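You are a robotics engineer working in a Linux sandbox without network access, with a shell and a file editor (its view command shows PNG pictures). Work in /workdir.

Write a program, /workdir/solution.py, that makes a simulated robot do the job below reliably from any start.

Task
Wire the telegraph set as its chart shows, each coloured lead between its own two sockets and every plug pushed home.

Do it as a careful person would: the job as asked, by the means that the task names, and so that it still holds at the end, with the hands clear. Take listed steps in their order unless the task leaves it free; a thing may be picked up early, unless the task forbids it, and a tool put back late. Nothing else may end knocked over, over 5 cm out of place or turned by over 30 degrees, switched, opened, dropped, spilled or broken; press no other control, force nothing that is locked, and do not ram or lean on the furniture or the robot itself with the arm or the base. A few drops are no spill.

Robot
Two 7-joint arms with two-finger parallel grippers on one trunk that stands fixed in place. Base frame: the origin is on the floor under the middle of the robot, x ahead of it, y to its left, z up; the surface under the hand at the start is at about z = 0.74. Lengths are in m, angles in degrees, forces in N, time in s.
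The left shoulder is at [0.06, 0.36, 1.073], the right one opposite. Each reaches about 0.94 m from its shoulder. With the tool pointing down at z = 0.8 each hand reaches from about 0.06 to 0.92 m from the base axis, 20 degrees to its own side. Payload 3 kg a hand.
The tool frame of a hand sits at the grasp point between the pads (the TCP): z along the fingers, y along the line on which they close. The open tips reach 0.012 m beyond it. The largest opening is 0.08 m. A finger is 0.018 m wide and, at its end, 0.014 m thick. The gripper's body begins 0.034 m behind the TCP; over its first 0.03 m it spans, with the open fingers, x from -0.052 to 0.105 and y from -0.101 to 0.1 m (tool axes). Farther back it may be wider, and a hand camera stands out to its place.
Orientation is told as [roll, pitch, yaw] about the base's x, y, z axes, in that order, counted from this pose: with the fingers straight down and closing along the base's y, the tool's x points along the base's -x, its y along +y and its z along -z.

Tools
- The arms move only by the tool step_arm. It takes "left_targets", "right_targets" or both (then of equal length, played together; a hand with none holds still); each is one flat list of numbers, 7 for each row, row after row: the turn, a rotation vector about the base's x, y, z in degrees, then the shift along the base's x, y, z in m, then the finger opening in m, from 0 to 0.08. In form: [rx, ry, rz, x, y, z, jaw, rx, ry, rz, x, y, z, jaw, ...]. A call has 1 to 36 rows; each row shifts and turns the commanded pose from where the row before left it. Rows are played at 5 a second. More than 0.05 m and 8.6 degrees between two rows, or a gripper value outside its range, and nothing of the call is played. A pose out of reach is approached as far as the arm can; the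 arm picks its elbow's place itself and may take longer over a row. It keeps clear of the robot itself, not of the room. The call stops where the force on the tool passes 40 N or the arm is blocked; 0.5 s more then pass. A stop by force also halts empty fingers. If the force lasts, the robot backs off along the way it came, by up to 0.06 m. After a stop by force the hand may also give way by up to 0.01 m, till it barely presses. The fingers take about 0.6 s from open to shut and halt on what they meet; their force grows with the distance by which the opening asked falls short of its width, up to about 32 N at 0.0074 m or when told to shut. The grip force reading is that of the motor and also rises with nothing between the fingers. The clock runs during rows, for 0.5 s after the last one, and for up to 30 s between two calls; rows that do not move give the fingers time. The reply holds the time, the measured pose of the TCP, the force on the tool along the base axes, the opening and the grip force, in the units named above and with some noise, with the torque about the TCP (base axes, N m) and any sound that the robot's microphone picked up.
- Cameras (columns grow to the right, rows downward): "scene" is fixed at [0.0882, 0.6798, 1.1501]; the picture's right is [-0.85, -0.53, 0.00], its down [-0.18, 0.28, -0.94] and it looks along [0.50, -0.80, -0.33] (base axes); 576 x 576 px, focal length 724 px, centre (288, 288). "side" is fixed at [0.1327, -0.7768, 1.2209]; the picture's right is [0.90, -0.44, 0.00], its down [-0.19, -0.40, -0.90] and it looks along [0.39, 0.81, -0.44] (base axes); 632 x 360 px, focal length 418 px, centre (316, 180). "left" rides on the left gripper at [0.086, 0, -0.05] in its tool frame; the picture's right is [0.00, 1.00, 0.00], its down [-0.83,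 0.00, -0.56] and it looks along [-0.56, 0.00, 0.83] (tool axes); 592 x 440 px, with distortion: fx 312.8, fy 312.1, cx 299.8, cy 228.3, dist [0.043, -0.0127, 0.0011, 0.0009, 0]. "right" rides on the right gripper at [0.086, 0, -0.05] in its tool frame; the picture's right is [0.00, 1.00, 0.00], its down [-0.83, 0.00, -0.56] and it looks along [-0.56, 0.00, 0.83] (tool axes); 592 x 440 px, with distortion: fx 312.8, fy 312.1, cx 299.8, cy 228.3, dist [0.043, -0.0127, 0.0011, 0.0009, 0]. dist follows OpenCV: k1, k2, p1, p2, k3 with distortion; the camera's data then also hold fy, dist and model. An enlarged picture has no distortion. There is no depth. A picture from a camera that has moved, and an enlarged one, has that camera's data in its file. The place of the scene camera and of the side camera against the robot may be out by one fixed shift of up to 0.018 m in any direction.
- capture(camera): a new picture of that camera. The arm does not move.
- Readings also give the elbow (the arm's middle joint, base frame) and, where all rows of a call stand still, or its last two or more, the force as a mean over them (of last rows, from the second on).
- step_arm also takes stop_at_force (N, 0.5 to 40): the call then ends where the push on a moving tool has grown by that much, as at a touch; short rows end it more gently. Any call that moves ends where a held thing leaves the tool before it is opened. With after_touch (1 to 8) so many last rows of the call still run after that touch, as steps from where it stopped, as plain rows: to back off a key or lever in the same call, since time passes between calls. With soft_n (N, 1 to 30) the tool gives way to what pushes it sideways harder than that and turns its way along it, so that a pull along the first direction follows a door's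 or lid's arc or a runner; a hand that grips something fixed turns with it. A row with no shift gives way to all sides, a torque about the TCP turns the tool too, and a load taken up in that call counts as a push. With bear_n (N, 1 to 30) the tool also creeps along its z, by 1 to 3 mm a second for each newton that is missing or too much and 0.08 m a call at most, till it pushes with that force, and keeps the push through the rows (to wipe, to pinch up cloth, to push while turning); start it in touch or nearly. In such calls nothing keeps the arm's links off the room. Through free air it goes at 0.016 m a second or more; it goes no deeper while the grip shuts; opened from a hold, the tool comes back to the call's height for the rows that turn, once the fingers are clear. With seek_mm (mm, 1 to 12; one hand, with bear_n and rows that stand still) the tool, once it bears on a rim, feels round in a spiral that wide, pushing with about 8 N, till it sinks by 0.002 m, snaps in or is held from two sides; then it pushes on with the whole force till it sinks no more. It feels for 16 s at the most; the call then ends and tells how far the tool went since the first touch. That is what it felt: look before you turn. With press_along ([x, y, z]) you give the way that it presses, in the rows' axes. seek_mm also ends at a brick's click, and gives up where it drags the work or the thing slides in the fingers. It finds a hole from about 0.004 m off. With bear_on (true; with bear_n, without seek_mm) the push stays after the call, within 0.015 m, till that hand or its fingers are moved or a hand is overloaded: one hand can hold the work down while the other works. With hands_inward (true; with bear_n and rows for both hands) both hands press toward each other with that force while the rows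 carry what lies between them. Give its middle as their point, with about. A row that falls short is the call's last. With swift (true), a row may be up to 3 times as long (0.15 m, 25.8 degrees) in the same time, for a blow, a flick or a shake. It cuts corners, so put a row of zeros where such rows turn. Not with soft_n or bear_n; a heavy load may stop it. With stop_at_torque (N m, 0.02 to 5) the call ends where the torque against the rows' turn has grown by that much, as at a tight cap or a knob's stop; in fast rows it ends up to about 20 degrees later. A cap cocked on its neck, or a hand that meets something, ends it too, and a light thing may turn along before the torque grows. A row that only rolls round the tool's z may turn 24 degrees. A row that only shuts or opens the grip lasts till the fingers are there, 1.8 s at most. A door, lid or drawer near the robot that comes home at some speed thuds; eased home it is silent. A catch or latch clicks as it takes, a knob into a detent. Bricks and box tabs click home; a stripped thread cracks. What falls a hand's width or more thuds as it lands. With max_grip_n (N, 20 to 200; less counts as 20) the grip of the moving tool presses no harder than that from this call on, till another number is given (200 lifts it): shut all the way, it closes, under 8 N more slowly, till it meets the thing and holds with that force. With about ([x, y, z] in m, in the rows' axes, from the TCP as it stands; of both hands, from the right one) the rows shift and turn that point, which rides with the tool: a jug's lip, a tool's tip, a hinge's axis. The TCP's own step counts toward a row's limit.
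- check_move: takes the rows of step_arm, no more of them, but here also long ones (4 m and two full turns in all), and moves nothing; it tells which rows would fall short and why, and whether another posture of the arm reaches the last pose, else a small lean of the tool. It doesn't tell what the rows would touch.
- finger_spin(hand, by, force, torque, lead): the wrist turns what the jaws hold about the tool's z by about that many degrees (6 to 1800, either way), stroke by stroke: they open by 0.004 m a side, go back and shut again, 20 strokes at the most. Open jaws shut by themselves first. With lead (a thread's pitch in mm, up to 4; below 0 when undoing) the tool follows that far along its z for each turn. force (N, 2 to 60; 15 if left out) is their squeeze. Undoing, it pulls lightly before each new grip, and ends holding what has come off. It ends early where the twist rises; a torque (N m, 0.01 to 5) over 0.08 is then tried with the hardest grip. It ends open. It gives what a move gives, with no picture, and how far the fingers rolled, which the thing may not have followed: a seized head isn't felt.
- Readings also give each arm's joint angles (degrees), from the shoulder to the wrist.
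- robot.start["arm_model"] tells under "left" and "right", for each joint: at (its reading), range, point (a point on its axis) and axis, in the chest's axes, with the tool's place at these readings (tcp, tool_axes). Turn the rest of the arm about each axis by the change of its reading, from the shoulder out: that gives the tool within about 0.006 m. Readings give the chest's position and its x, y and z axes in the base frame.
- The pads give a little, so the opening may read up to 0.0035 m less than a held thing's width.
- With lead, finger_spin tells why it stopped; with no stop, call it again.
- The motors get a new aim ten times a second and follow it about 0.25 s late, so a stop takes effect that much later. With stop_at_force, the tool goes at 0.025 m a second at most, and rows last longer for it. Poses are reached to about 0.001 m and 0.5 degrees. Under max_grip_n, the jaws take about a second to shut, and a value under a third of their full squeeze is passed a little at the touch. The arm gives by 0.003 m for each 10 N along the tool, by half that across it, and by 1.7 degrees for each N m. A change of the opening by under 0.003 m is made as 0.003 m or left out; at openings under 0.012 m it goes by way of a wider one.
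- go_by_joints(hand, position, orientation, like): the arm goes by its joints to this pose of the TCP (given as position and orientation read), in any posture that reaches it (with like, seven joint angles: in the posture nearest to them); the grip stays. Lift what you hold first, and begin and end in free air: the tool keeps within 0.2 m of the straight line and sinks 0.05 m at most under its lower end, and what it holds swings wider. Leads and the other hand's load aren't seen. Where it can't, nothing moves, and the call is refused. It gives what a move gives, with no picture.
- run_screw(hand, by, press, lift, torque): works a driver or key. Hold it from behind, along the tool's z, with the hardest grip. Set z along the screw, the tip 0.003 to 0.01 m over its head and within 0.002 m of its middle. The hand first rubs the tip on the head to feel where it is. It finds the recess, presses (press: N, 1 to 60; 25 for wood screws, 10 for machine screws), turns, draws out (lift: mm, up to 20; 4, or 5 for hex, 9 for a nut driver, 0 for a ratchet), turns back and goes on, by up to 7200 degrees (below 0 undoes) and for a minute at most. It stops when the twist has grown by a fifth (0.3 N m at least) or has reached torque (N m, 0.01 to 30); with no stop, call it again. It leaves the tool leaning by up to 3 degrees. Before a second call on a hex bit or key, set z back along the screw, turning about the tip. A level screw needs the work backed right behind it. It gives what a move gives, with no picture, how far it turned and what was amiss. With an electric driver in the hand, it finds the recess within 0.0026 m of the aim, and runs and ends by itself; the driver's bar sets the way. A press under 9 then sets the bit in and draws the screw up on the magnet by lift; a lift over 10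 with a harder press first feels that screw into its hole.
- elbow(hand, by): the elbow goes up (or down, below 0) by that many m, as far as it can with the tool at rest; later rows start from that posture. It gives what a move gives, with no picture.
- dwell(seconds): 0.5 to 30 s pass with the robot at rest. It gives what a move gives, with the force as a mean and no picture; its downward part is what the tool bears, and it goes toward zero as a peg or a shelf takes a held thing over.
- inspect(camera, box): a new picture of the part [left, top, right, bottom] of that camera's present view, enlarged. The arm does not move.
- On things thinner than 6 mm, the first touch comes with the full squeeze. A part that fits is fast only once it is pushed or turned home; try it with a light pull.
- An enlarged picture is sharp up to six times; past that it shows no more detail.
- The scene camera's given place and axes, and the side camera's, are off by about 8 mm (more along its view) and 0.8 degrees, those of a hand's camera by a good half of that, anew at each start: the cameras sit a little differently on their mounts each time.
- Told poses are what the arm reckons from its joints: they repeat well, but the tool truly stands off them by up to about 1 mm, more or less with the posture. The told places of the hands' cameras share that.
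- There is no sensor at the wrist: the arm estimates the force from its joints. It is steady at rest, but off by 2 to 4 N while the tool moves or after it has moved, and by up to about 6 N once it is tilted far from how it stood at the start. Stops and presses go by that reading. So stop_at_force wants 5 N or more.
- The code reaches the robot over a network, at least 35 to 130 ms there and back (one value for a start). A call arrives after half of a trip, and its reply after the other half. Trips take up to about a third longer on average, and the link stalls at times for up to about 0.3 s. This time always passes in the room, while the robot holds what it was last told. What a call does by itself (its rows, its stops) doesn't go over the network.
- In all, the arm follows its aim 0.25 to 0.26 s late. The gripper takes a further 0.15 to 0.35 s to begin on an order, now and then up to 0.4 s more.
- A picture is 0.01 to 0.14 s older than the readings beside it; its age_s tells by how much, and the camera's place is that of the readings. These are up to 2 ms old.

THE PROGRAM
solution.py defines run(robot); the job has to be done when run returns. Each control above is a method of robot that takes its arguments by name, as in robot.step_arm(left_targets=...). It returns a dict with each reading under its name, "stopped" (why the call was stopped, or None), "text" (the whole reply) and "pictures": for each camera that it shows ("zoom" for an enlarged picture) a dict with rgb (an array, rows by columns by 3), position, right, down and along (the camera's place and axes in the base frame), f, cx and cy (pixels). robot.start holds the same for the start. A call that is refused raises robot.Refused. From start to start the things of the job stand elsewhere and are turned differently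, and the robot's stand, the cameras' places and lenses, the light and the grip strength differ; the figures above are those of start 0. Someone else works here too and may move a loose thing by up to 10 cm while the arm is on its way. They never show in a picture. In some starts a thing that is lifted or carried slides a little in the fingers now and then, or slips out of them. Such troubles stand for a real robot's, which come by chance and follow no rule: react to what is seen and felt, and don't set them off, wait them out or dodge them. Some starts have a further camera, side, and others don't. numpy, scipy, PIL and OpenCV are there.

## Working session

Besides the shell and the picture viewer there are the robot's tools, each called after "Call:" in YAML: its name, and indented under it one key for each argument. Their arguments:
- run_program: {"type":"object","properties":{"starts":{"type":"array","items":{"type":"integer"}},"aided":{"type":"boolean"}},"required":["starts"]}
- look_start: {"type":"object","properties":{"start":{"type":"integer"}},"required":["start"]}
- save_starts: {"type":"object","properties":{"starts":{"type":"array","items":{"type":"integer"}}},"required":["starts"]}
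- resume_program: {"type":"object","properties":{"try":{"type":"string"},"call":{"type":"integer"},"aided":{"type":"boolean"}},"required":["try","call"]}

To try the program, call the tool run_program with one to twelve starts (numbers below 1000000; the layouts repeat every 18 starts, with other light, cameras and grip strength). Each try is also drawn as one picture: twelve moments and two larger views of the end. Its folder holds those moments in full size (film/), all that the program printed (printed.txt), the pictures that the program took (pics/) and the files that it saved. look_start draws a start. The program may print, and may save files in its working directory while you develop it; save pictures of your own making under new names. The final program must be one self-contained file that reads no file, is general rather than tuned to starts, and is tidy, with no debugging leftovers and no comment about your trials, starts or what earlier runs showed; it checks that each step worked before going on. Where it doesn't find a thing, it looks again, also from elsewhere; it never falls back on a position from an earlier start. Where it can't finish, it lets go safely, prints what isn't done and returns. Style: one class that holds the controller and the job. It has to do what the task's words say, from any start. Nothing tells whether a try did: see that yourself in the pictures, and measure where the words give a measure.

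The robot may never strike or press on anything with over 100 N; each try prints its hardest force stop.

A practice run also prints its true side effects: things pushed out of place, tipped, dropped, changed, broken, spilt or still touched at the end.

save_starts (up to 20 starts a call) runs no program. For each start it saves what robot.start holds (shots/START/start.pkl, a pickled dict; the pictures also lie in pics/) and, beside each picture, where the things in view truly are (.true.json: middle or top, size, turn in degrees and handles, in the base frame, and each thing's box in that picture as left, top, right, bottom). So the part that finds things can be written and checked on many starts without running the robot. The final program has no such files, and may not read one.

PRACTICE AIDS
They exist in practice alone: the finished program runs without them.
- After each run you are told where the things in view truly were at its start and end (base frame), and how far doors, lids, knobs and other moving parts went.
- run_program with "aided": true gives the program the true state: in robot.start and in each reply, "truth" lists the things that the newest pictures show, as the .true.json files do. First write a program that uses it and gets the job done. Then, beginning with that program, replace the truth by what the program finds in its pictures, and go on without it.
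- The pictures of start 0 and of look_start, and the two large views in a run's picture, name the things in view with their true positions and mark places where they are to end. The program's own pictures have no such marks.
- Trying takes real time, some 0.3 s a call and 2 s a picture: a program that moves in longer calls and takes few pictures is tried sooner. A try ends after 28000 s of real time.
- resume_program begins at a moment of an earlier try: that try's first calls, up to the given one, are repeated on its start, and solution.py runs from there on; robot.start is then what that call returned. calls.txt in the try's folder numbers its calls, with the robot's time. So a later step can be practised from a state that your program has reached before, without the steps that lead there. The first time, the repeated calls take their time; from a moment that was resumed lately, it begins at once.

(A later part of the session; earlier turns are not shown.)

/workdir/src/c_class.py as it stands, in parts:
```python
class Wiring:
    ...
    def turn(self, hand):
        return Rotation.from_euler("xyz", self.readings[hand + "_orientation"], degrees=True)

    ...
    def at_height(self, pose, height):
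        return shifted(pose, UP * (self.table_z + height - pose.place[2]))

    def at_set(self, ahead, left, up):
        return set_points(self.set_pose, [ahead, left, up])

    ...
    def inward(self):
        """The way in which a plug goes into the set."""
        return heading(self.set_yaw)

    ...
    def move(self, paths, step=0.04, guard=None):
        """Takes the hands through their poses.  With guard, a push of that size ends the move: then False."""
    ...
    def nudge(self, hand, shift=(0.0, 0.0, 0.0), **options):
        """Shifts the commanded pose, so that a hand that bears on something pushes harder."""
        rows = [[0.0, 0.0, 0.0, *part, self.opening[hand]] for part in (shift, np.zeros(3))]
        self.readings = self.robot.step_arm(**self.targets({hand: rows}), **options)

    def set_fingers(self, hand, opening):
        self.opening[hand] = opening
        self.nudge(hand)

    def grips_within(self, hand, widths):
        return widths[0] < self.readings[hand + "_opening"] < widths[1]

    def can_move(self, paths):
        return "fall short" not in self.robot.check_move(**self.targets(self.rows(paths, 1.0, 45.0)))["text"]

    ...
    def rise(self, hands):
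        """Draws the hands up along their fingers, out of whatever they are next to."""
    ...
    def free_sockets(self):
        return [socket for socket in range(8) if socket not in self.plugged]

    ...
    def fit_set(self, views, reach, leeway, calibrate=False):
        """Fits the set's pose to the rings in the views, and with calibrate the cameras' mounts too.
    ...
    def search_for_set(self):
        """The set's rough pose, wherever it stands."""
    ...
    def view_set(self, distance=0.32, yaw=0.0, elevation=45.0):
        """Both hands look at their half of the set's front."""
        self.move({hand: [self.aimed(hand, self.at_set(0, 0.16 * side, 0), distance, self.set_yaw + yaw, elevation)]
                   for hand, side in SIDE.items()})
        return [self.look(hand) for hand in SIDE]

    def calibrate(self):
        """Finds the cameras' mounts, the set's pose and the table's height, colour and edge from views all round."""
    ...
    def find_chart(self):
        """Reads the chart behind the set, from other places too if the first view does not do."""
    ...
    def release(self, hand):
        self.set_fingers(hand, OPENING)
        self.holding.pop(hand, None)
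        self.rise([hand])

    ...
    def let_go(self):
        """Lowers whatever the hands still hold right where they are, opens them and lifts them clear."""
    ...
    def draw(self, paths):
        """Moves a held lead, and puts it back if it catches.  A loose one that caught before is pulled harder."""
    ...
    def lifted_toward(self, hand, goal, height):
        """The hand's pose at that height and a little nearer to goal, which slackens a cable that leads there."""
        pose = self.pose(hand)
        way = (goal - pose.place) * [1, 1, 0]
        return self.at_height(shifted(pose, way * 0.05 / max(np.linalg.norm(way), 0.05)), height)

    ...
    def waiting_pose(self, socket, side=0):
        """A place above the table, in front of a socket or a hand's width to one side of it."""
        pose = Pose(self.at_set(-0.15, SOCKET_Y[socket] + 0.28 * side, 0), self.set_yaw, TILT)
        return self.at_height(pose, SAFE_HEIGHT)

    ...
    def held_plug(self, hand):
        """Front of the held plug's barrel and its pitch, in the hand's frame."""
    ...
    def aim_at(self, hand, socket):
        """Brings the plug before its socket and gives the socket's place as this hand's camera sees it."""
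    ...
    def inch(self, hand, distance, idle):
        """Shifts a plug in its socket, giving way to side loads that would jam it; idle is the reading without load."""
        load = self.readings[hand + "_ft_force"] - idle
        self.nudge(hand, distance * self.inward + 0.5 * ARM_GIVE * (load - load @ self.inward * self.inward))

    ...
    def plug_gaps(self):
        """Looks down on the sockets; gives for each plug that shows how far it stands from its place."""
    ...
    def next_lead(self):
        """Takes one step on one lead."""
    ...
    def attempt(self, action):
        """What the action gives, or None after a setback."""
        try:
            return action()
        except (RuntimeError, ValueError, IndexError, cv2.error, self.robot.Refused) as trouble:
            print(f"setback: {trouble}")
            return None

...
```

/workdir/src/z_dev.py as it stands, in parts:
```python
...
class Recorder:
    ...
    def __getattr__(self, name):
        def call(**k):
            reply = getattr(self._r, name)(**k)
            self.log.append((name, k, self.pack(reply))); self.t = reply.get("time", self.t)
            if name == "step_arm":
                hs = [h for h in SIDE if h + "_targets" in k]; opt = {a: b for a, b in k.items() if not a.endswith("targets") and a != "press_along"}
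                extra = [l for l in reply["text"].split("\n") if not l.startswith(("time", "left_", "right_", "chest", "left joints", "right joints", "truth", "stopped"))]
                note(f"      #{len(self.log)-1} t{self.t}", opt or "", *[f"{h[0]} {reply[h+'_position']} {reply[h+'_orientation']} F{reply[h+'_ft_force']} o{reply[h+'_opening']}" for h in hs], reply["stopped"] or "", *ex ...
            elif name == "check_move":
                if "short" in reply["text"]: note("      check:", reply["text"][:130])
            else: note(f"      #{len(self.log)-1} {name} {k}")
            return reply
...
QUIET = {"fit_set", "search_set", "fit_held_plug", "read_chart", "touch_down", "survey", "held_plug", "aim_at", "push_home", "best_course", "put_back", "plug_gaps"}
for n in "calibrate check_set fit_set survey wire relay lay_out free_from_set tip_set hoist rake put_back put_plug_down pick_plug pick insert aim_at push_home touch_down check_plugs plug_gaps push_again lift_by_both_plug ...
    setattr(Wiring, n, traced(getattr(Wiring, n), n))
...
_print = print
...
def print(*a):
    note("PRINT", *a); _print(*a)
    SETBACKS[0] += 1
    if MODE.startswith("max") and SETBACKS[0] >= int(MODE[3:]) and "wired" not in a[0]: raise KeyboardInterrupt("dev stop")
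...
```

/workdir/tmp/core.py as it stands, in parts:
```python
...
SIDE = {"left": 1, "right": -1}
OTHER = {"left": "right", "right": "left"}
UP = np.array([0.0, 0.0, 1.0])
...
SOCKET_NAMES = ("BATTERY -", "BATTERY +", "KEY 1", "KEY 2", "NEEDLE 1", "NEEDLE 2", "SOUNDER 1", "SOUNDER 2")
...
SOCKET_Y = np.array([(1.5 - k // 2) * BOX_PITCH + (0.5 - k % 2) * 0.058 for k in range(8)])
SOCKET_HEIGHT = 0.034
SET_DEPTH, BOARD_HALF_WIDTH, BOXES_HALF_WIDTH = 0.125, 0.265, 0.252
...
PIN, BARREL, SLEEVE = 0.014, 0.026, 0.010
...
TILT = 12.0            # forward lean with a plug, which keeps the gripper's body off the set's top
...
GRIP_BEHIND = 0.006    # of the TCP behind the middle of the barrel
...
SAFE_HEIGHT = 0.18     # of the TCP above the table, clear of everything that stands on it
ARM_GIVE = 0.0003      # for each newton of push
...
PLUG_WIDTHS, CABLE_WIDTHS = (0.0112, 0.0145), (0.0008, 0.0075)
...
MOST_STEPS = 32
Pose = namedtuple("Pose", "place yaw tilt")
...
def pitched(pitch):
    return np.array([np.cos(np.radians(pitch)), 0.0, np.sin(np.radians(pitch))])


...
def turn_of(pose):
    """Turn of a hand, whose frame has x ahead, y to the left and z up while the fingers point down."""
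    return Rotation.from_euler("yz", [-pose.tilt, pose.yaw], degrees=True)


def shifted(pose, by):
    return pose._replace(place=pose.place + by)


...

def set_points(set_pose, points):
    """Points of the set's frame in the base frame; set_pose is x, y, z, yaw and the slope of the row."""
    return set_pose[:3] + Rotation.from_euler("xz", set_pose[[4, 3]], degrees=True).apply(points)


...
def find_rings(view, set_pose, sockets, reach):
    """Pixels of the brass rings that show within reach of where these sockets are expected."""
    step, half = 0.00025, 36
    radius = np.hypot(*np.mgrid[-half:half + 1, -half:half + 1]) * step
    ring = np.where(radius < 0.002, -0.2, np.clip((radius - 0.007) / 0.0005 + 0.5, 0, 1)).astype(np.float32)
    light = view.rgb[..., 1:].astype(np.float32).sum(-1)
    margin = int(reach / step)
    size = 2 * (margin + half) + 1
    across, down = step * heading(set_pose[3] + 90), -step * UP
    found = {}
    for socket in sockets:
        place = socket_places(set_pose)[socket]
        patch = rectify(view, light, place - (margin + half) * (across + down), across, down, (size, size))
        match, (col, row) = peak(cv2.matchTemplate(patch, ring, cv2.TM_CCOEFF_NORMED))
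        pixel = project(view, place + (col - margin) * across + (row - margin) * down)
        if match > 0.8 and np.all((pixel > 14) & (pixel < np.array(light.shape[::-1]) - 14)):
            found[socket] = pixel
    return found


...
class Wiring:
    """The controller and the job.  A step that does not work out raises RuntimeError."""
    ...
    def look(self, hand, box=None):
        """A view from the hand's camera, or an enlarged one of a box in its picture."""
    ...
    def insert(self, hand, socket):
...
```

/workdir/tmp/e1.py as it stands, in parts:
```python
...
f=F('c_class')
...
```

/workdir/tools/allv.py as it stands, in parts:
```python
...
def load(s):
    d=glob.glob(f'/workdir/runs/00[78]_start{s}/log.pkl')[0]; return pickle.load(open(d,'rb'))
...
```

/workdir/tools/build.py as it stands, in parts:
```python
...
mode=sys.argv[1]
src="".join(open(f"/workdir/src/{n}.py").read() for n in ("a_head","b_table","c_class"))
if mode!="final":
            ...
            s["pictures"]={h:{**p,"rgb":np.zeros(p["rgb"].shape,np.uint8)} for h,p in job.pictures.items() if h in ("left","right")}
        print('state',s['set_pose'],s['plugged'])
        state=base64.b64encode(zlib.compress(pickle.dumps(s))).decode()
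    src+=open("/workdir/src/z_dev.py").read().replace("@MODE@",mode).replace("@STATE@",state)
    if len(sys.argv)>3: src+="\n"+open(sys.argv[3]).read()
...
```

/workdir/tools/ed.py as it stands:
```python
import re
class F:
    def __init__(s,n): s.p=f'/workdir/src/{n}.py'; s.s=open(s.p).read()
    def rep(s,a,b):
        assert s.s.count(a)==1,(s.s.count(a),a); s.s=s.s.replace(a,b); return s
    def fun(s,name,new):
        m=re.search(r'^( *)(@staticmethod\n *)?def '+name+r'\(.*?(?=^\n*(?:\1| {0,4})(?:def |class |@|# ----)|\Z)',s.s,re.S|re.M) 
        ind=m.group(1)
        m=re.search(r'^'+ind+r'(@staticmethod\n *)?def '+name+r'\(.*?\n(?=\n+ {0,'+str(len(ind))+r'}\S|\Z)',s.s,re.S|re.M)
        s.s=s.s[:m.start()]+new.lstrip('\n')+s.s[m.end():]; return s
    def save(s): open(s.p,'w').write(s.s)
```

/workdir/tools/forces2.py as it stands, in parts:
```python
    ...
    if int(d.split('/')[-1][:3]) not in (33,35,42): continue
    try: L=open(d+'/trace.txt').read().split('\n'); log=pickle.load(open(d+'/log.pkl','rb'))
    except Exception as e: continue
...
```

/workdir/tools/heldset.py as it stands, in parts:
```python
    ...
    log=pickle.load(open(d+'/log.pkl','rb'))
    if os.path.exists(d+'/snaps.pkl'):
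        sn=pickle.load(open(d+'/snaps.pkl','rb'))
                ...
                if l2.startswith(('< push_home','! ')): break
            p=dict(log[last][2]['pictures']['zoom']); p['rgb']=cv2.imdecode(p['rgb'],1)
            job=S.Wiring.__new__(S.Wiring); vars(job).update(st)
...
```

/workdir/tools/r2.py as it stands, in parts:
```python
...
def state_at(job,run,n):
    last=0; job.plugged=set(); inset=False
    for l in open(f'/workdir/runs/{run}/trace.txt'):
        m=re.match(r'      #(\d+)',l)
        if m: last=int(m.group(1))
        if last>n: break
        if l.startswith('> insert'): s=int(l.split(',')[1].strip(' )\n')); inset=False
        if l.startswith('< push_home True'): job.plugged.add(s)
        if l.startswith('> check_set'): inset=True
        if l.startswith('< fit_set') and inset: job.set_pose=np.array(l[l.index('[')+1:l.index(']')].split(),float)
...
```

View /workdir/tmp/m.png

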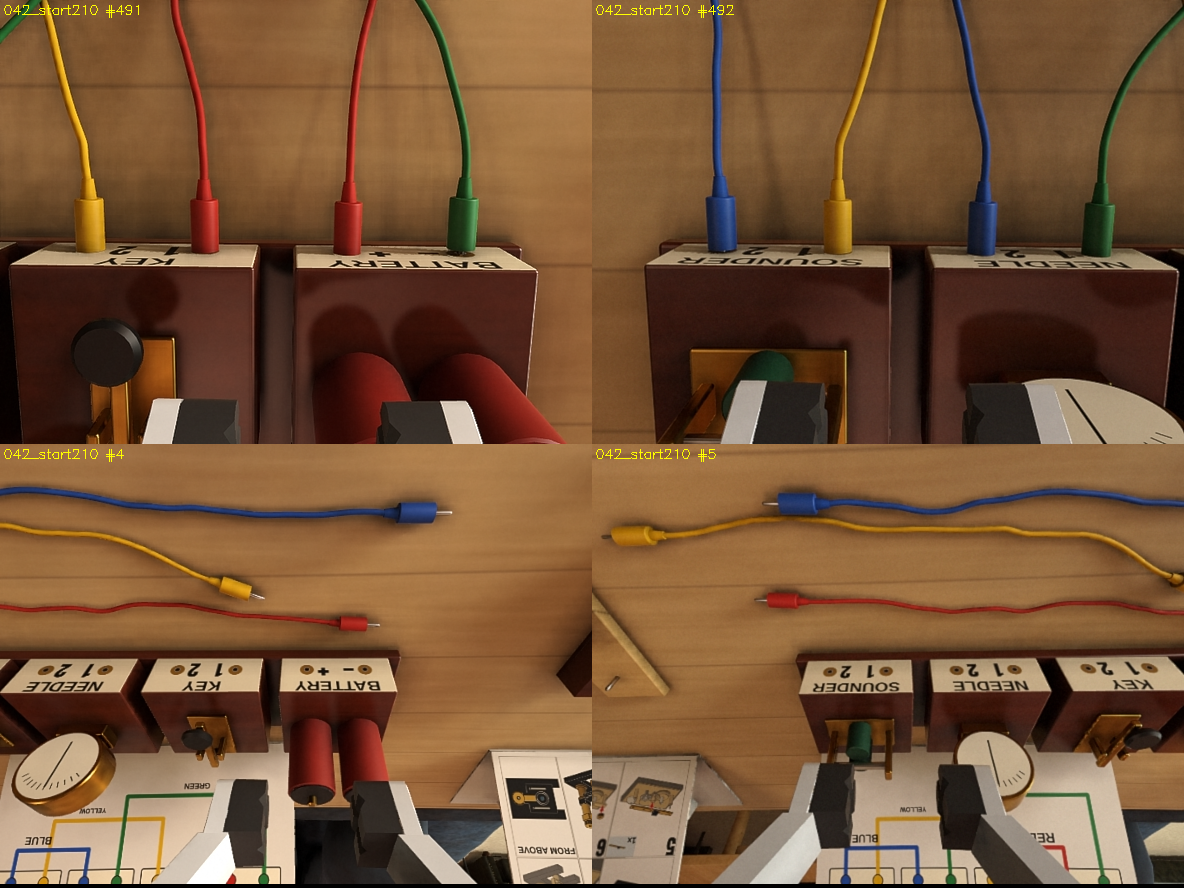

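```bash
cd /workdir && cat > tmp/ringfp.py <<'EOF'
import sys,glob,pickle,re,types,numpy as np,cv2
sys.path.insert(0,'/workdir')
src="".join(open(f"/workdir/src/{n}.py").read() for n in ("a_head","b_table","c_class")); S=types.ModuleType('S'); exec(src,S.__dict__)
S.find_rings2=None
src2=src.replace("found[socket] = pixel","pass").replace("        if match > 0.8 and np.all((pixel","        found[socket] = match\n        if match > 0.8 and np.all((pixel"); S2=types.ModuleType('S2'); exec(src2,S2.__dict__)
P=[];Fr=[]
for d in sorted(glob.glob('/workdir/runs/042_start*')+glob.glob('/workdir/runs/035_start*')):
    log=pickle.load(open(d+'/log.pkl','rb')); sn=pickle.load(open(d+'/snaps.pkl','rb')); ks=sorted(sn)
    for k,k2 in zip(ks[1:],ks[2:]):
        st=pickle.loads(sn[k]); job=S.Wiring.__new__(S.Wiring); vars(job).update(st)
        if not st['plugged'] or len(st['plugged'])==8: continue
        caps=[i for i in range(k+1,min(k+8,len(log))) if log[i][0]=='capture'][:2]
        for i in caps:
            r=log[i][2]; h=log[i][1]['camera']; p=dict(r['pictures'][h]); p['rgb']=cv2.imdecode(p['rgb'],1)
            job.robot=types.SimpleNamespace(capture=lambda camera:{'pictures':{h:p}})
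            v=job.look(h)
            for reach in (0.008,0.022):
                m=S2.find_rings(v,st['set_pose'],range(4) if h=='left' else range(4,8),reach)
                for s,x in m.items(): (P if s in st['plugged'] else Fr).append((round(x,2),d[-12:],i,s,reach))
print(len(P),sorted(P)[-12:]); print(len(Fr),sorted(Fr)[:12], np.percentile([f[0] for f in Fr],[5,50]))
EOF
python3 tmp/ringfp.py; grep -h -A4 "> tip_set" runs/03[35]_start*/trace.txt | cut -c1-170 | head -8
```

```text
1456 [(0.72, '042_start200', 304, 1, 0.008), (0.72, '042_start200', 304, 1, 0.022), (0.72, '042_start200', 334, 1, 0.008), (0.72, '042_start200', 334, 1, 0.022), (0.72, '042_start205', 354, 6, 0.008), (0.72, '042_start205', 354, 6, 0.022), (0.72, '042_start206', 299, 6, 0.008), (0.72, '042_start206', 299, 6, 0.022), (0.72, '042_start206', 319, 6, 0.008), (0.72, '042_start206', 319, 6, 0.022), (0.73, '042_start206', 385, 6, 0.008), (0.73, '042_start206', 385, 6, 0.022)]
1056 [(0.0, '035_start106', 440, 7, 0.008), (0.0, '035_start106', 463, 7, 0.008), (0.0, '035_start106', 486, 7, 0.008), (0.0, '035_start106', 509, 7, 0.008), (0.0, '035_start106', 532, 7, 0.008), (0.0, '035_start106', 578, 7, 0.008), (0.0, '035_start106', 602, 7, 0.008), (0.0, '035_start106', 625, 7, 0.008), (0.0, '035_start106', 648, 7, 0.008), (0.0, '035_start106', 694, 7, 0.008), (0.0, '035_start106', 717, 7, 0.008), (0.0, '035_start106', 763, 7, 0.008)] [0.87 0.94]
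> tip_set (right)
      #45 t50.8  r [0.6439, -0.1589, 0.8642] [0.0, -35.1, 5.5] F[2.1, 0.3, -0.3] o0.0118 
      #46 t54.5 {'stop_at_force': 6} r [0.669, -0.1562, 0.8632] [0.0, -35.0, 5.4] F[0.5, -0.2, -1.2] o0.0118 stopped in row 15 (right hand): the force on the tool changed
      #47 t57.1 {'stop_at_force': 30} r [0.6793, -0.1537, 0.8707] [0.0, -34.7, 5.5] F[-20.2, -3.1, -0.6] o0.0118 
      #48 t65.3 {'stop_at_force': 12} l [0.4743, 0.2131, 0.7744] [-0.2, -12.4, -97.5] F[-0.2, -0.7, -0.4] o0.013 
--
> tip_set (right)
      #58 t57.2  r [0.7058, -0.1408, 0.8656] [0.2, -34.9, -0.1] F[1.6, 1.4, -0.3] o0.0115 
```

```bash
cd /workdir && cp -r src tmp/src_042 && cat > tmp/e5.py <<'EOF'
import sys; sys.path.insert(0,'/workdir/tools')
from ed import F
a=F('a_head')
a.rep("DIAL = np.array(","BOX_TOP = 0.031\nDIAL = np.array(")
a.rep("[-SOCKET_HEIGHT, 0.031]),","[-SOCKET_HEIGHT, BOX_TOP]),")
a.rep("ARM_GIVE = 0.0003      # for each newton of push\n","ARM_GIVE = 0.0003      # for each newton of push\nFULL_PUSH = 30.0       # more than any plug needs to go home\n")
a.rep("MOST_STEPS = 32\n","MOST_STEPS, MOST_PUSHES = 32, 4\n")
a.save()
c=F('c_class')
c.rep("""        self.plugged = set()            # sockets that have their plug
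""","""        self.plugged = set()            # sockets that have their plug
        self.seated = set()             # those of them in which it is known to be home
        self.pushes = Counter()         # socket: how often its plug has been pushed again
""")
c.rep("""        rings = [find_rings(view, self.set_pose, self.free_sockets(), reach) for view in views]
""","""        rings = [find_rings(view, self.set_pose, set(range(8)) - self.seated, reach) for view in views]
""")
c.fun("check_set",'''
    def check_set(self):
        """Measures the set's pose anew, searching for it if need be, and notes which sockets have their plug."""
        for reach, leeway in ((0.008, [0.005, 0.005, 0.002, 1.0, 0.3]), (0.022, [0.015, 0.015, 0.001, 1.5, 0.1])):
            set_pose, rings = self.fit_set(self.view_set(), reach, leeway)
            self.plugged.difference_update(*rings)
            hidden = set(self.free_sockets()).difference(*rings)
            if len(hidden) <= 0.35 * len(self.free_sockets()):
                self.set_pose = set_pose
                break
            found = self.search_for_set()
            if np.linalg.norm(found[:3] - self.set_pose[:3]) > 0.012 or abs(found[3] - self.set_yaw) > 2.5:
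                self.set_pose = found
        if hidden:
            self.plugged |= hidden.intersection(self.plug_gaps())
''')
c.rep("""        self.draw({hand: [shifted(self.pose(hand), 0.02 * UP), self.lifted_toward(hand, goal.place, SAFE_HEIGHT), goal]})
""","""        raised = shifted(self.pose(hand), 0.02 * UP)
        self.draw({hand: [raised, self.lifted_toward(hand, goal.place, SAFE_HEIGHT), goal]})
""")
c.rep("not -36 < pitch < -3 or","not -36 < pitch < 6 or")
c.fun("push_home",'''
    def push_home(self, hand, place, front):
        """Pushes the held plug into the socket at place, feeling for the hole if need be.

        Gives whether it snapped home, the gap that it seems to have left, and the force that it took.
        """
        idle = np.array(self.readings[hand + "_ft_force"])

        def gap():
            return (place - self.pose(hand).place - self.turn(hand).apply(front)) @ self.inward

        def force():
            return (idle - self.readings[hand + "_ft_force"]) @ self.inward

        if gap() > PIN - 0.003:
            self.move({hand: [shifted(self.pose(hand), (gap() - PIN + 0.006) * self.inward)]}, step=0.001, guard=9)
        if gap() > PIN - 0.0028:
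            self.nudge(hand, bear_n=8, seek_mm=5, press_along=self.inward.tolist())
        for _ in range(16):
            if "snap" in self.readings["text"] or gap() < -0.003 or force() > (FULL_PUSH if gap() < 0.009 else 16):
                break
            self.inch(hand, 0.0015, idle)
        push = Push("snap" in self.readings["text"], gap(), force())
        if push.snapped:
            self.nudge(hand, 0.001 * self.inward)
        self.nudge(hand, -ARM_GIVE * max(force() - 3, 0.0) * self.inward)
        return push
''')
c.fun("insert",'''
    def insert(self, hand, socket):
        """Puts the held plug into a socket.  One that goes in without snapping home is left for a second push."""
        for _ in range(3):
            place = self.aim_at(hand, socket)
            front, pitch = self.held_plug(hand)
            level = Pose(place, self.set_yaw, np.clip(-pitch, 10.0, 31.0))
            tip = front + PIN * pitched(pitch)
            ready = shifted(level, -turn_of(level).apply(tip) - 0.004 * self.inward)
            approach = [shifted(ready, 0.05 * UP - 0.021 * self.inward), shifted(ready, -0.014 * self.inward), ready]
            there = self.move({hand: approach}, guard=10) and self.move({hand: [ready]}, guard=10)
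            push = there and self.push_home(hand, place, front)
            inside = there and (push.snapped or push.gap < 0.0005)
            back = shifted(self.pose(hand), -0.03 * self.inward)
            stuck = not inside and not self.move({hand: [back]}, step=0.002, guard=13) and there
            if inside or stuck:
                self.plugged.add(socket)
                if push.snapped:
                    self.seated.add(socket)
                return self.release(hand)
            self.rise([hand])
        raise RuntimeError(f"the plug does not go into {SOCKET_NAMES[socket]}")
''')
c.fun("push_again",'''
    def hold_set(self, hand, left):
        """Presses the set down on the table by the bare front of a box's top, and keeps pressing."""
        pose = Pose(self.at_set(0.012, left, BOX_TOP + 0.022), self.set_yaw, 38.0)
        approach = {hand: [self.at_height(shifted(pose, -0.05 * self.inward), SAFE_HEIGHT), pose]}
        if not self.can_move(approach):
            return
        self.move(approach)
        if self.move({hand: [shifted(pose, -0.014 * UP)]}, step=0.001, guard=6):
            raise RuntimeError("the set is not where it seemed to be")
        self.nudge(hand, bear_n=22, bear_on=True, press_along=(-UP).tolist())

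    def push_again(self, socket, gap):
        """Grips a plug that stands in its socket, so far from home, and pushes it in with the set held down."""
        self.pushes[socket] += 1
        hand, place = "left" if socket < 4 else "right", self.at_set(0, SOCKET_Y[socket], 0)
        pose = Pose(self.at_set(-gap - BARREL / 2 - GRIP_BEHIND, SOCKET_Y[socket], 0.007), self.set_yaw, TILT)
        above = shifted(pose, 0.05 * turn_of(pose).apply(UP) - 0.01 * self.inward)
        self.move({hand: [self.at_height(above, SAFE_HEIGHT)], OTHER[hand]: [self.waiting_pose(socket - 4)]})
        if self.move({hand: [above, pose]}, guard=10) and self.move({hand: [pose]}, guard=10):
            self.set_fingers(hand, 0.0)
        if not self.grips_within(hand, PLUG_WIDTHS):
            raise RuntimeError(f"the plug in {SOCKET_NAMES[socket]} cannot be gripped")
        front = self.turn(hand).inv().apply(place - gap * self.inward - self.pose(hand).place)
        self.hold_set(OTHER[hand], SOCKET_Y[socket - 4])
        push = self.push_home(hand, place, front)
        if push.snapped or push.force > FULL_PUSH:
            self.seated.add(socket)
        self.let_go()
''')
c.fun("check_plugs",'''
    def check_plugs(self):
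        """Looks along the row of plugs; one that is missing or stands out of it no longer counts as home.

        Gives the gap of each plug that is not known to be home.
        """
        gaps = self.plug_gaps()
        if len(gaps) < 5:
            self.set_pose = self.search_for_set()
            gaps = self.plug_gaps()
        if len(gaps) < 5:
            raise RuntimeError("too few plugs show to check them")
        slope, offset, *_ = theilslopes(list(gaps.values()), SOCKET_Y[list(gaps)], method="joint")
        self.set_pose = self.set_pose + [*(-offset * self.inward), np.degrees(slope), 0.0]
        gaps = {socket: gap - offset - slope * SOCKET_Y[socket] for socket, gap in gaps.items()}
        self.seated -= {socket for socket, gap in gaps.items() if gap > 0.0016}
        doubtful = [socket for socket in range(8) if gaps.get(socket, PIN) > 0.005]
        for view in self.view_set() if doubtful else ():
            self.plugged.difference_update(find_rings(view, self.set_pose, doubtful, 0.007))
        self.seated &= self.plugged
        return {socket: max(gaps.get(socket, 0.0), 0.002) for socket in self.plugged - self.seated}
''')
c.fun("step",'''
    def step(self):
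        """Does the next thing that needs doing; tells whether there is nothing left to try."""
        if self.edge is None:
            self.calibrate()
        if not self.wanted:
            self.find_chart()
        if self.free_sockets():
            self.check_set()
        if self.free_sockets():
            self.next_lead()
            return False
        proud = [(socket, gap) for socket, gap in self.check_plugs().items() if self.pushes[socket] < MOST_PUSHES]
        if proud and not self.free_sockets():
            self.push_again(*proud[0])
        return not proud and not self.free_sockets()
''')
c.fun("run",'''
    def run(self):
        for _ in range(MOST_STEPS):
            finished = self.attempt(self.step)
            if finished is None:
                for tidying in (self.stow, self.put_back, self.let_go, self.park):
                    self.attempt(tidying)
            elif finished:
                break
        self.attempt(self.park)
        left_over = [name for socket, name in enumerate(SOCKET_NAMES) if socket not in self.seated]
        if left_over:
            print("not done; no plug is known to be home in:", ", ".join(left_over))
        elif not finished:
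            print("not done; the plugs could not be checked at the end")
        else:
            print("all four leads are wired as the chart shows, and every plug is home")
''')
c.save()
a=F('a_head'); a.rep('Grip = namedtuple("Grip", "cost hand pose")\n','Grip = namedtuple("Grip", "cost hand pose")\nPush = namedtuple("Push", "snapped gap force")\n').save()
EOF
python3 tmp/e5.py && python3 - <<'EOF'
s=open('/workdir/tools/build.py').read()
s=s.replace("        print('state',s['set_pose'],s['plugged'])","        import collections\n        s.setdefault('seated',set(s['plugged'])-set(int(x) for x in os.environ.get('UNSEATED',''))); s.setdefault('pushes',collections.Counter())\n        print('state',s['set_pose'],s['plugged'],s['seated'])")
open('/workdir/tools/build.py','w').write(s)
s=open('/workdir/src/z_dev.py').read()
s=s.replace("plug_gaps push_again","plug_gaps push_again hold_set")
open('/workdir/src/z_dev.py','w').write(s)
s=open('/workdir/tools/tr.sh').read().replace("'< push_home True'","'< push_home True','< push_home (True'")
open('/workdir/tools/tr.sh','w').write(s)
EOF
tail -30 src/c_class.py; grep -n "def state_at" -A16 tools/r2.py; UNSEATED=0 python3 tools/build.py full 042_start210:488
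```

```text
            self.lay_out(hand)

    def attempt(self, action):
        """What the action gives, or None after a setback."""
        try:
            return action()
        except (RuntimeError, ValueError, IndexError, cv2.error, self.robot.Refused) as trouble:
            print(f"setback: {trouble}")
            return None

    def run(self):
        for _ in range(MOST_STEPS):
            finished = self.attempt(self.step)
            if finished is None:
                for tidying in (self.stow, self.put_back, self.let_go, self.park):
                    self.attempt(tidying)
            elif finished:
                break
        self.attempt(self.park)
        left_over = [name for socket, name in enumerate(SOCKET_NAMES) if socket not in self.seated]
        if left_over:
            print("not done; no plug is known to be home in:", ", ".join(left_over))
        elif not finished:
            print("not done; the plugs could not be checked at the end")
        else:
            print("all four leads are wired as the chart shows, and every plug is home")


def run(robot):
    Wiring(robot).run()
9:def state_at(job,run,n):
10-    last=0; job.plugged=set(); inset=False
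11-    for l in open(f'/workdir/runs/{run}/trace.txt'):
12-        m=re.match(r'      #(\d+)',l)
13-        if m: last=int(m.group(1))
14-        if last>n: break
15-        if l.startswith('> insert'): s=int(l.split(',')[1].strip(' )\n')); inset=False
16-        if l.startswith('< push_home True'): job.plugged.add(s)
17-        if l.startswith('> check_set'): inset=True
18-        if l.startswith('< fit_set') and inset: job.set_pose=np.array(l[l.index('[')+1:l.index(']')].split(),float)
19-def redo(job,run,n):
20-    state_at(job,run,n)
21-    log=job.robot.log; i=n
22-    while not (log[i][0]=='capture' and log[i][1]['camera']=='left'): i-=1
23-    job.robot.i=i-1
24-    leads=job.survey()
25-    a,b=[top_rgb(job,v) for v in job.views[-2:]]
state [ 0.5883 -0.0146  0.7724 -0.4049  0.3119] {0, 1, 2, 3, 4, 5, 6, 7} {1, 2, 3, 4, 5, 6, 7}
```

```bash
cd /workdir && sed -i "s/l.startswith('< push_home True')/l.startswith(('< push_home True','< push_home (True'))/" tools/r2.py && ls runs | tail -3
```

```text
042_start209
042_start210
042_start211
```

Call:
resume_program:
  try: "042_start210"
  call: 488

```text
start 210: the program ran to its end; ended at 814 s after 25 calls; force stops 0; side effects: none; picture: runs/043_start210/film.png
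truly, at the start (base frame, m): red lead middle [0.537, -0.038, 0.743]; red plug middle [0.555, 0.199, 0.747], turned -4.0 degrees; red plug middle [0.518, -0.276, 0.747], turned 176.0 degrees; yellow lead middle [0.464, -0.139, 0.743]; yellow plug middle [0.515, 0.09, 0.747], turned -23.0 degrees; yellow plug middle [0.457, -0.376, 0.747], turned -179.0 degrees; blue lead middle [0.446, -0.003, 0.743]; blue plug middle [0.454, 0.235, 0.747], turned -1.0 degrees; blue plug middle [0.437, -0.241, 0.747], turned 178.0 degrees; green lead middle [0.361, -0.072, 0.743]; green plug middle [0.368, 0.166, 0.747], turned -2.0 degrees; green plug middle [0.352, -0.31, 0.747], turned 178.0 degrees; wiring chart middle [0.872, -0.076, 0.873], turned -89.0 degrees; telegraph set middle [0.651, -0.015, 0.813], turned -91.0 degrees; lens tube middle [0.605, 0.465, 0.8], turned -90.0 degrees; swivel mirror middle [0.494, 0.465, 0.784], turned -75.0 degrees
truly, at the end (base frame, m): red lead middle [0.456, 0.115, 0.752]; red plug middle [0.578, 0.08, 0.774], turned -90.0 degrees; red plug middle [0.58, 0.152, 0.774], turned -91.0 degrees; yellow lead middle [0.458, -0.08, 0.755]; yellow plug middle [0.578, 0.022, 0.774], turned 93.0 degrees; yellow plug middle [0.576, -0.18, 0.774], turned 86.0 degrees; blue lead middle [0.453, -0.184, 0.754]; blue plug middle [0.577, -0.108, 0.774], turned -91.0 degrees; blue plug middle [0.575, -0.238, 0.774], turned -90.0 degrees; green lead middle [0.468, 0.086, 0.757]; green plug middle [0.579, 0.21, 0.774], turned -90.0 degrees; green plug middle [0.578, -0.05, 0.774], turned -91.0 degrees; swivel mirror middle [0.494, 0.465, 0.784], turned -75.0 degrees; knurled nut middle [0.405, 0.42, 0.747], turned -90.0 degrees; new wheel middle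 [0.53, -0.485, 0.772], turned -90.0 degrees; brass column middle [0.4, 0.505, 0.757], turned -90.0 degrees
all four leads are wired as the chart shows, and every plug is home
steps: push_again
```

```bash
cd /workdir && cut -c1-260 runs/043_start210/trace.txt; ls runs/043_start210/film
```

```text
== step at 0
> check_plugs ()
      #2 t774.4  l [0.5852, 0.1255, 0.9576] [0.2, 24.4, -0.3] F[0.6, 1.3, -2.9] o0.0259 r [0.583, -0.1551, 0.9567] [0.2, 24.4, -0.2] F[1.8, 1.0, -1.8] o0.0256 
      #3 inspect {'camera': 'left', 'box': [129, 100, 478, 362]}
      #4 inspect {'camera': 'right', 'box': [126, 94, 475, 356]}
< plug_gaps {0:0.001357 1:-0.001156 2:-0.0005604 3:-0.0004142 4:-0.001373 5:-0.001133 6:-0.0006857 7:-2.635e-05} 0.4s
< check_plugs {0:0.002} 0.4s
> push_again (0, 0.002)
      #5 t777.7  l [0.5504, 0.2092, 0.9189] [-0.2, -11.9, -0.4] F[-0.2, 1.0, 0.1] o0.0259 r [0.4383, -0.0496, 0.9191] [-0.1, -12.0, -0.2] F[2.0, -1.7, -1.8] o0.0256 
      #6 t784.0 {'stop_at_force': 10} l [0.5689, 0.2095, 0.7806] [-0.2, -11.9, -0.4] F[-1.0, 2.7, 0.6] o0.0259 
      #7 t784.9 {'stop_at_force': 10} l [0.5696, 0.2092, 0.7805] [0.3, -12.1, -0.5] F[-1.5, 3.3, 0.0] o0.0259 
      #8 t786.3  l [0.5696, 0.2103, 0.7804] [0.3, -12.1, -0.3] F[-1.7, 4.6, -0.3] o0.0128 
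> hold_set (right, -0.036)
      check: right hand would fall short: row 1, 2 (row 1: the arm would meet the other arm; short by 0.107 m and 25.0 degrees; another posture
      #10 t787.5  l [0.5696, 0.2102, 0.7804] [0.4, -12.1, -0.3] F[-5.7, 5.6, 0.9] o0.0128 
      #11 t788.5  l [0.5696, 0.2102, 0.7804] [0.4, -12.0, -0.3] F[-9.8, 5.2, 1.9] o0.0128 
      #12 t789.6  l [0.5699, 0.2102, 0.7805] [0.4, -11.9, -0.3] F[-15.6, 5.9, 3.4] o0.0128 
      #13 t790.6  l [0.5712, 0.2104, 0.7808] [0.3, -11.7, -0.3] F[-15.7, 5.3, 1.8] o0.0128  heard: snap
      #14 t791.7  l [0.5712, 0.2104, 0.7807] [0.3, -11.7, -0.3] F[-15.7, 5.4, 1.9] o0.0128 
      #15 t792.7  l [0.5712, 0.2104, 0.7807] [0.3, -11.8, -0.3] F[-8.9, 5.3, -0.1] o0.0128 
< push_home (True, 0.0004485, 14) 0.0s
      #16 t794.6  l [0.5711, 0.2104, 0.7807] [0.3, -11.8, -0.3] F[-1.6, 2.0, -0.1] o0.0259 
      #17 t796.2  l [0.5624, 0.2094, 0.9188] [0.1, -12.3, -0.3] F[0.1, 2.3, -0.5] o0.0259 
== step at 17
> check_plugs ()
      #19 t798.8  l [0.5873, 0.1254, 0.9574] [-0.3, 24.5, -0.6] F[0.4, 1.4, -0.7] o0.0259 r [0.5834, -0.1553, 0.9561] [-0.2, 24.2, -0.3] F[2.1, 0.7, -3.8] o0.0256 
      #20 inspect {'camera': 'left', 'box': [130, 98, 480, 361]}
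      #21 inspect {'camera': 'right', 'box': [128, 94, 477, 356]}
< plug_gaps {0:0.0003839 1:-0.0002325 2:0.0003215 3:0.0005921 4:-0.000637 5:-0.0005247 6:5.057e-05 7:0.0007994} 0.4s
< check_plugs {} 0.4s
      #23 t803.0  l [0.4191, 0.3999, 0.9987] [0.2, 0.0, 0.4] F[1.1, -0.1, -0.5] o0.0259 r [0.4199, -0.4006, 0.9987] [0.2, 0.0, -0.3] F[-0.3, 2.8, 0.3] o0.0256 
      #24 go_by_joints {'hand': 'left', 'position': [0.42, 0.4, 0.9989016538273597], 'orientation': [0.0, 0.0, 0.0], 'like': [0.0, -28.0, 0.0, 158.0, 0.0, 50.0, 0.0]}
      #25 go_by_joints {'hand': 'right', 'position': [0.42, -0.4, 0.9989016538273597], 'orientation': [0.0, 0.0, 0.0], 'like': [0.0, -28.0, 0.0, 158.0, 0.0, 50.0, 0.0]}
PRINT all four leads are wired as the chart shows, and every plug is home
00_0s.png
01_24s.png
02_76s.png
03_107s.png
04_136s.png
05_170s.png
06_264s.png
07_331s.png
08_411s.png
09_528s.png
10_725s.png
11_814s.png
```

View /workdir/runs/043_start210/film.png

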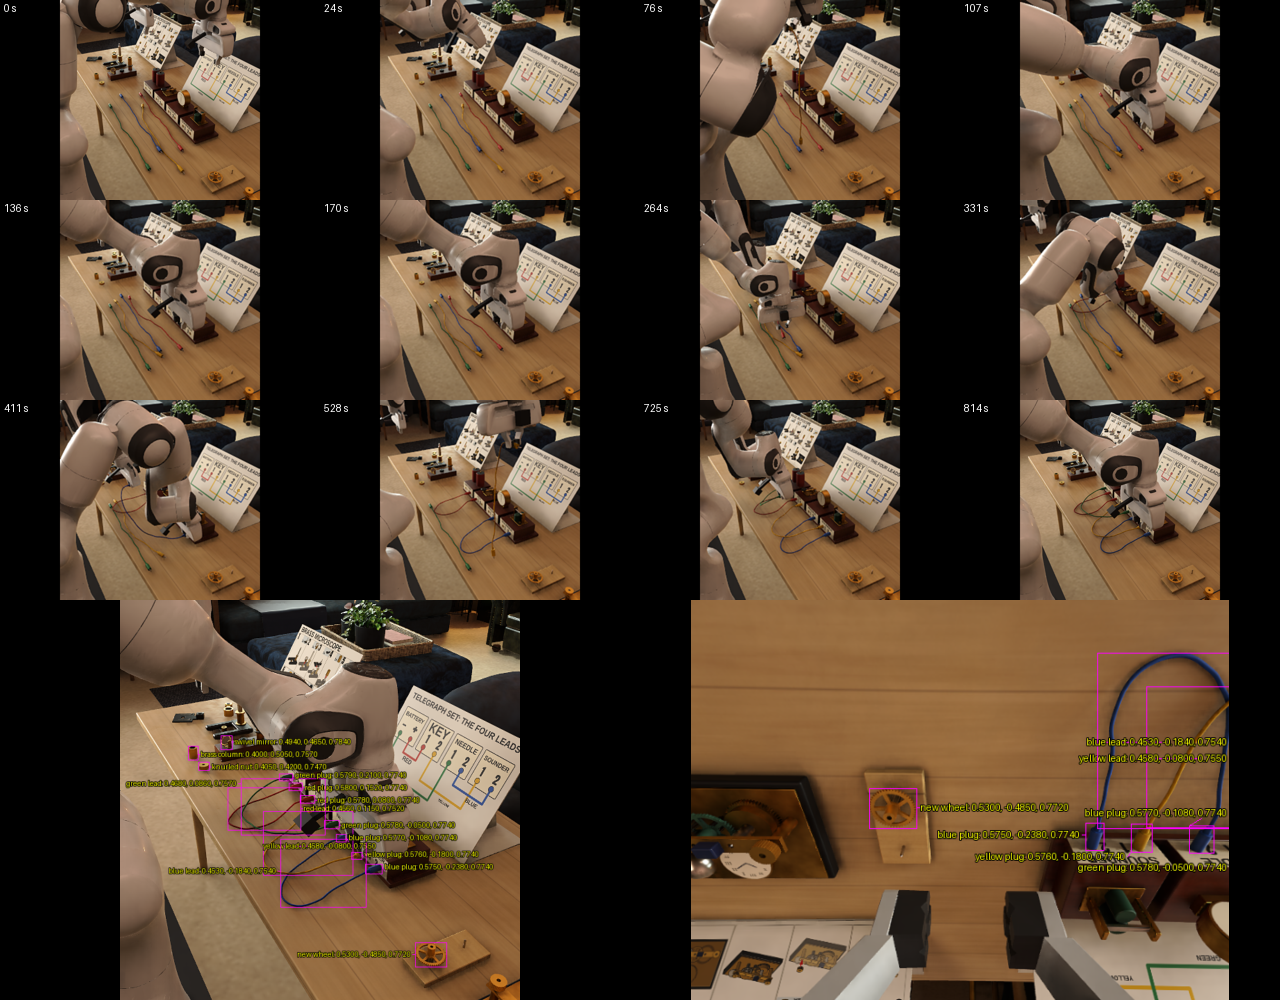

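```bash
cd /workdir && head -3 runs/043_start210/calls.txt; cat > tmp/x_scan.py <<'EOF'
def experiment(job, rec):
    job.opening["left"] = 0.0
    for left in (-0.015, -0.036, -0.065, -0.094, -0.115, -0.15, -0.18):
        line = []
        for yaw in (-15, 0, 15, 30):
            for tilt in (25, 38):
                pose = Pose(job.at_set(0.012, left, BOX_TOP + 0.016), job.set_yaw + yaw, tilt)
                a = job.can_move({"right": [shifted(pose, [-0.03, -0.1, 0.06]), shifted(pose, [0, 0, 0.02]), pose]})
                b = job.can_move({"right": [job.at_height(shifted(pose, -0.05 * job.inward), SAFE_HEIGHT), pose]})
                line.append(f"{yaw}/{tilt}:{int(a)}{int(b)}")
        _print(left, *line)
    _print(job.readings["left_elbow"], job.readings["right_elbow"], job.readings["left_joint angles"], job.readings["right_joint angles"])
EOF
UNSEATED=0 python3 tools/build.py full 042_start210:488 tmp/x_scan.py
```

```text
1 2.3 s step_arm
2 2.4 s capture
3 7.0 s step_arm
state [ 0.5883 -0.0146  0.7724 -0.4049  0.3119] {0, 1, 2, 3, 4, 5, 6, 7} {1, 2, 3, 4, 5, 6, 7}
```

Call:
resume_program:
  try: "043_start210"
  call: 496

```text
start 210: the program ran to its end; ended at 803 s after 112 calls; force stops 0; side effects: tg green a is still touched; picture: runs/044_start210/film.png
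truly, at the start (base frame, m): red lead middle [0.537, -0.038, 0.743]; red plug middle [0.555, 0.199, 0.747], turned -4.0 degrees; red plug middle [0.518, -0.276, 0.747], turned 176.0 degrees; yellow lead middle [0.464, -0.139, 0.743]; yellow plug middle [0.515, 0.09, 0.747], turned -23.0 degrees; yellow plug middle [0.457, -0.376, 0.747], turned -179.0 degrees; blue lead middle [0.446, -0.003, 0.743]; blue plug middle [0.454, 0.235, 0.747], turned -1.0 degrees; blue plug middle [0.437, -0.241, 0.747], turned 178.0 degrees; green lead middle [0.361, -0.072, 0.743]; green plug middle [0.368, 0.166, 0.747], turned -2.0 degrees; green plug middle [0.352, -0.31, 0.747], turned 178.0 degrees; wiring chart middle [0.872, -0.076, 0.873], turned -89.0 degrees; telegraph set middle [0.651, -0.015, 0.813], turned -91.0 degrees; lens tube middle [0.605, 0.465, 0.8], turned -90.0 degrees; swivel mirror middle [0.494, 0.465, 0.784], turned -75.0 degrees
truly, at the end (base frame, m): red lead middle [0.456, 0.115, 0.752]; red plug middle [0.578, 0.08, 0.774], turned -90.0 degrees; red plug middle [0.58, 0.152, 0.774], turned -91.0 degrees; yellow lead middle [0.458, -0.08, 0.755]; yellow plug middle [0.578, 0.022, 0.774], turned 93.0 degrees; yellow plug middle [0.576, -0.18, 0.774], turned 86.0 degrees; blue lead middle [0.453, -0.184, 0.754]; blue plug middle [0.577, -0.108, 0.774], turned -91.0 degrees; blue plug middle [0.575, -0.238, 0.774], turned -90.0 degrees; green lead middle [0.467, 0.086, 0.757]; green plug middle [0.577, 0.21, 0.774], turned -90.0 degrees; green plug middle [0.578, -0.05, 0.774], turned -91.0 degrees; telegraph set middle [0.652, -0.015, 0.813], turned -91.0 degrees; black eyepiece middle [0.55, 0.465, 0.77], turned -90.0 degrees; optics block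 middle [0.55, 0.465, 0.757], turned -90.0 degrees; lens tube middle [0.605, 0.465, 0.8], turned -90.0 degrees
-0.015 -15/25:10 -15/38:00 0/25:10 0/38:10 15/25:10 15/38:10 30/25:10 30/38:10
-0.036 -15/25:10 -15/38:10 0/25:10 0/38:10 15/25:10 15/38:10 30/25:10 30/38:11
-0.065 -15/25:11 -15/38:11 0/25:11 0/38:11 15/25:11 15/38:11 30/25:11 30/38:11
-0.094 -15/25:11 -15/38:11 0/25:11 0/38:11 15/25:11 15/38:11 30/25:11 30/38:11
-0.115 -15/25:11 -15/38:11 0/25:11 0/38:11 15/25:11 15/38:11 30/25:11 30/38:11
-0.15 -15/25:11 -15/38:11 0/25:11 0/38:11 15/25:11 15/38:11 30/25:11 30/38:11
-0.18 -15/25:11 -15/38:11 0/25:11 0/38:11 15/25:11 15/38:11 30/25:11 30/38:11
[0.2238, 0.177, 1.288] [0.1552, -0.3291, 1.384] [-121.2, -35.9, 146.6, 131.1, 59.6, 14.1, -25.5] [-33.8, 6.7, 72.5, 143.8, -30.7, 28.1, 64.7]
steps:
```

```bash
cd /workdir && cat > tmp/e6.py <<'EOF'
import sys; sys.path.insert(0,'/workdir/tools')
from ed import F
c=F('c_class')
c.fun("hold_set",'''
    def hold_set(self, hand, socket):
        """Presses the set down by the bare front of its top, as near to a socket as the other hand leaves room."""
        for left in SOCKET_Y[socket] + SIDE[hand] * np.array([0.29, 0.32, 0.36]):
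            pose = Pose(self.at_set(0.012, left, BOX_TOP + 0.022), self.set_yaw, 38.0)
            approach = {hand: [self.at_height(shifted(pose, -0.05 * self.inward), SAFE_HEIGHT), pose]}
            if abs(left) < BOARD_HALF_WIDTH and self.can_move(approach):
                self.move(approach)
                if self.move({hand: [shifted(pose, -0.014 * UP)]}, step=0.001, guard=6):
                    raise RuntimeError("the set is not where it seemed to be")
                self.nudge(hand, bear_n=26, bear_on=True, press_along=(-UP).tolist())
                return
''')
c.fun("push_again",'''
    def push_again(self, socket, gap):
        """Grips a plug that stands in its socket, so far from home, and pushes it in with the set held down."""
        self.pushes[socket] += 1
        hand, helper = ("left", "right") if socket < 4 else ("right", "left")
        place = self.at_set(0, SOCKET_Y[socket], 0)
        pose = Pose(self.at_set(-gap - BARREL / 2 - GRIP_BEHIND, SOCKET_Y[socket], 0.007), self.set_yaw, TILT)
        above = shifted(pose, 0.05 * turn_of(pose).apply(UP) - 0.01 * self.inward)
        self.move({hand: [self.at_height(above, SAFE_HEIGHT)], helper: [self.waiting_pose(socket, SIDE[helper])]})
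        if self.move({hand: [above, pose]}, guard=10) and self.move({hand: [pose]}, guard=10):
            self.set_fingers(hand, 0.0)
        if not self.grips_within(hand, PLUG_WIDTHS):
            raise RuntimeError(f"the plug in {SOCKET_NAMES[socket]} cannot be gripped")
        front = self.turn(hand).inv().apply(place - gap * self.inward - self.pose(hand).place)
        self.hold_set(helper, socket)
        push = self.push_home(hand, place, front)
        if push.snapped or push.force > FULL_PUSH:
            self.seated.add(socket)
        self.rise([helper])
        self.release(hand)
''')
c.save()
EOF
python3 tmp/e6.py; sed -i 's/if h + "_targets" in k\]; opt/if h + "_targets" in k or abs(reply[h + "_ft_force"][2]) > 12]; opt/' src/z_dev.py; UNSEATED=0761 python3 tools/build.py full 042_start210:488
```

```text
state [ 0.5883 -0.0146  0.7724 -0.4049  0.3119] {0, 1, 2, 3, 4, 5, 6, 7} {2, 3, 4, 5}
```

Call:
resume_program:
  try: "042_start210"
  call: 488

```text
start 210: the program ran to its end; ended at 1134 s after 249 calls; force stops 1, the hardest at 40 N; side effects: none; picture: runs/045_start210/film.png
truly, at the start (base frame, m): red lead middle [0.537, -0.038, 0.743]; red plug middle [0.555, 0.199, 0.747], turned -4.0 degrees; red plug middle [0.518, -0.276, 0.747], turned 176.0 degrees; yellow lead middle [0.464, -0.139, 0.743]; yellow plug middle [0.515, 0.09, 0.747], turned -23.0 degrees; yellow plug middle [0.457, -0.376, 0.747], turned -179.0 degrees; blue lead middle [0.446, -0.003, 0.743]; blue plug middle [0.454, 0.235, 0.747], turned -1.0 degrees; blue plug middle [0.437, -0.241, 0.747], turned 178.0 degrees; green lead middle [0.361, -0.072, 0.743]; green plug middle [0.368, 0.166, 0.747], turned -2.0 degrees; green plug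 middle [0.352, -0.31, 0.747], turned 178.0 degrees; wiring chart middle [0.872, -0.076, 0.873], turned -89.0 degrees; telegraph set middle [0.651, -0.015, 0.813], turned -91.0 degrees; lens tube middle [0.605, 0.465, 0.8], turned -90.0 degrees; swivel mirror middle [0.494, 0.465, 0.784], turned -75.0 degrees
truly, at the end (base frame, m): red lead middle [0.463, 0.112, 0.752]; red plug middle [0.588, 0.077, 0.774], turned -87.0 degrees; red plug middle [0.585, 0.149, 0.774], turned -88.0 degrees; yellow lead middle [0.477, -0.085, 0.755]; yellow plug middle [0.601, -0.182, 0.774], turned 91.0 degrees; blue lead middle [0.477, -0.185, 0.754]; blue plug middle [0.597, -0.11, 0.774], turned -88.0 degrees; blue plug middle [0.604, -0.24, 0.774], turned -88.0 degrees; green lead middle [0.479, 0.08, 0.757]; green plug middle [0.583, 0.207, 0.774], turned -87.0 degrees; green plug middle [0.595, -0.052, 0.774], turned -88.0 degrees; swivel mirror middle [0.494, 0.465, 0.784], turned -75.0 degrees; knurled nut middle [0.405, 0.42, 0.747], turned -90.0 degrees; brass column middle [0.4, 0.505, 0.757], turned -90.0 degrees; new wheel middle [0.53, -0.485, 0.772], turned -90.0 degrees; black eyepiece middle [0.55, 0.465, 0.77], turned -90.0 degrees
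setback: the arm was stopped on its way
not done; no plug is known to be home in: SOUNDER 1, SOUNDER 2
steps: push_again push_again push_again push_again push_again push_again push_again push_again push_again push_again
```

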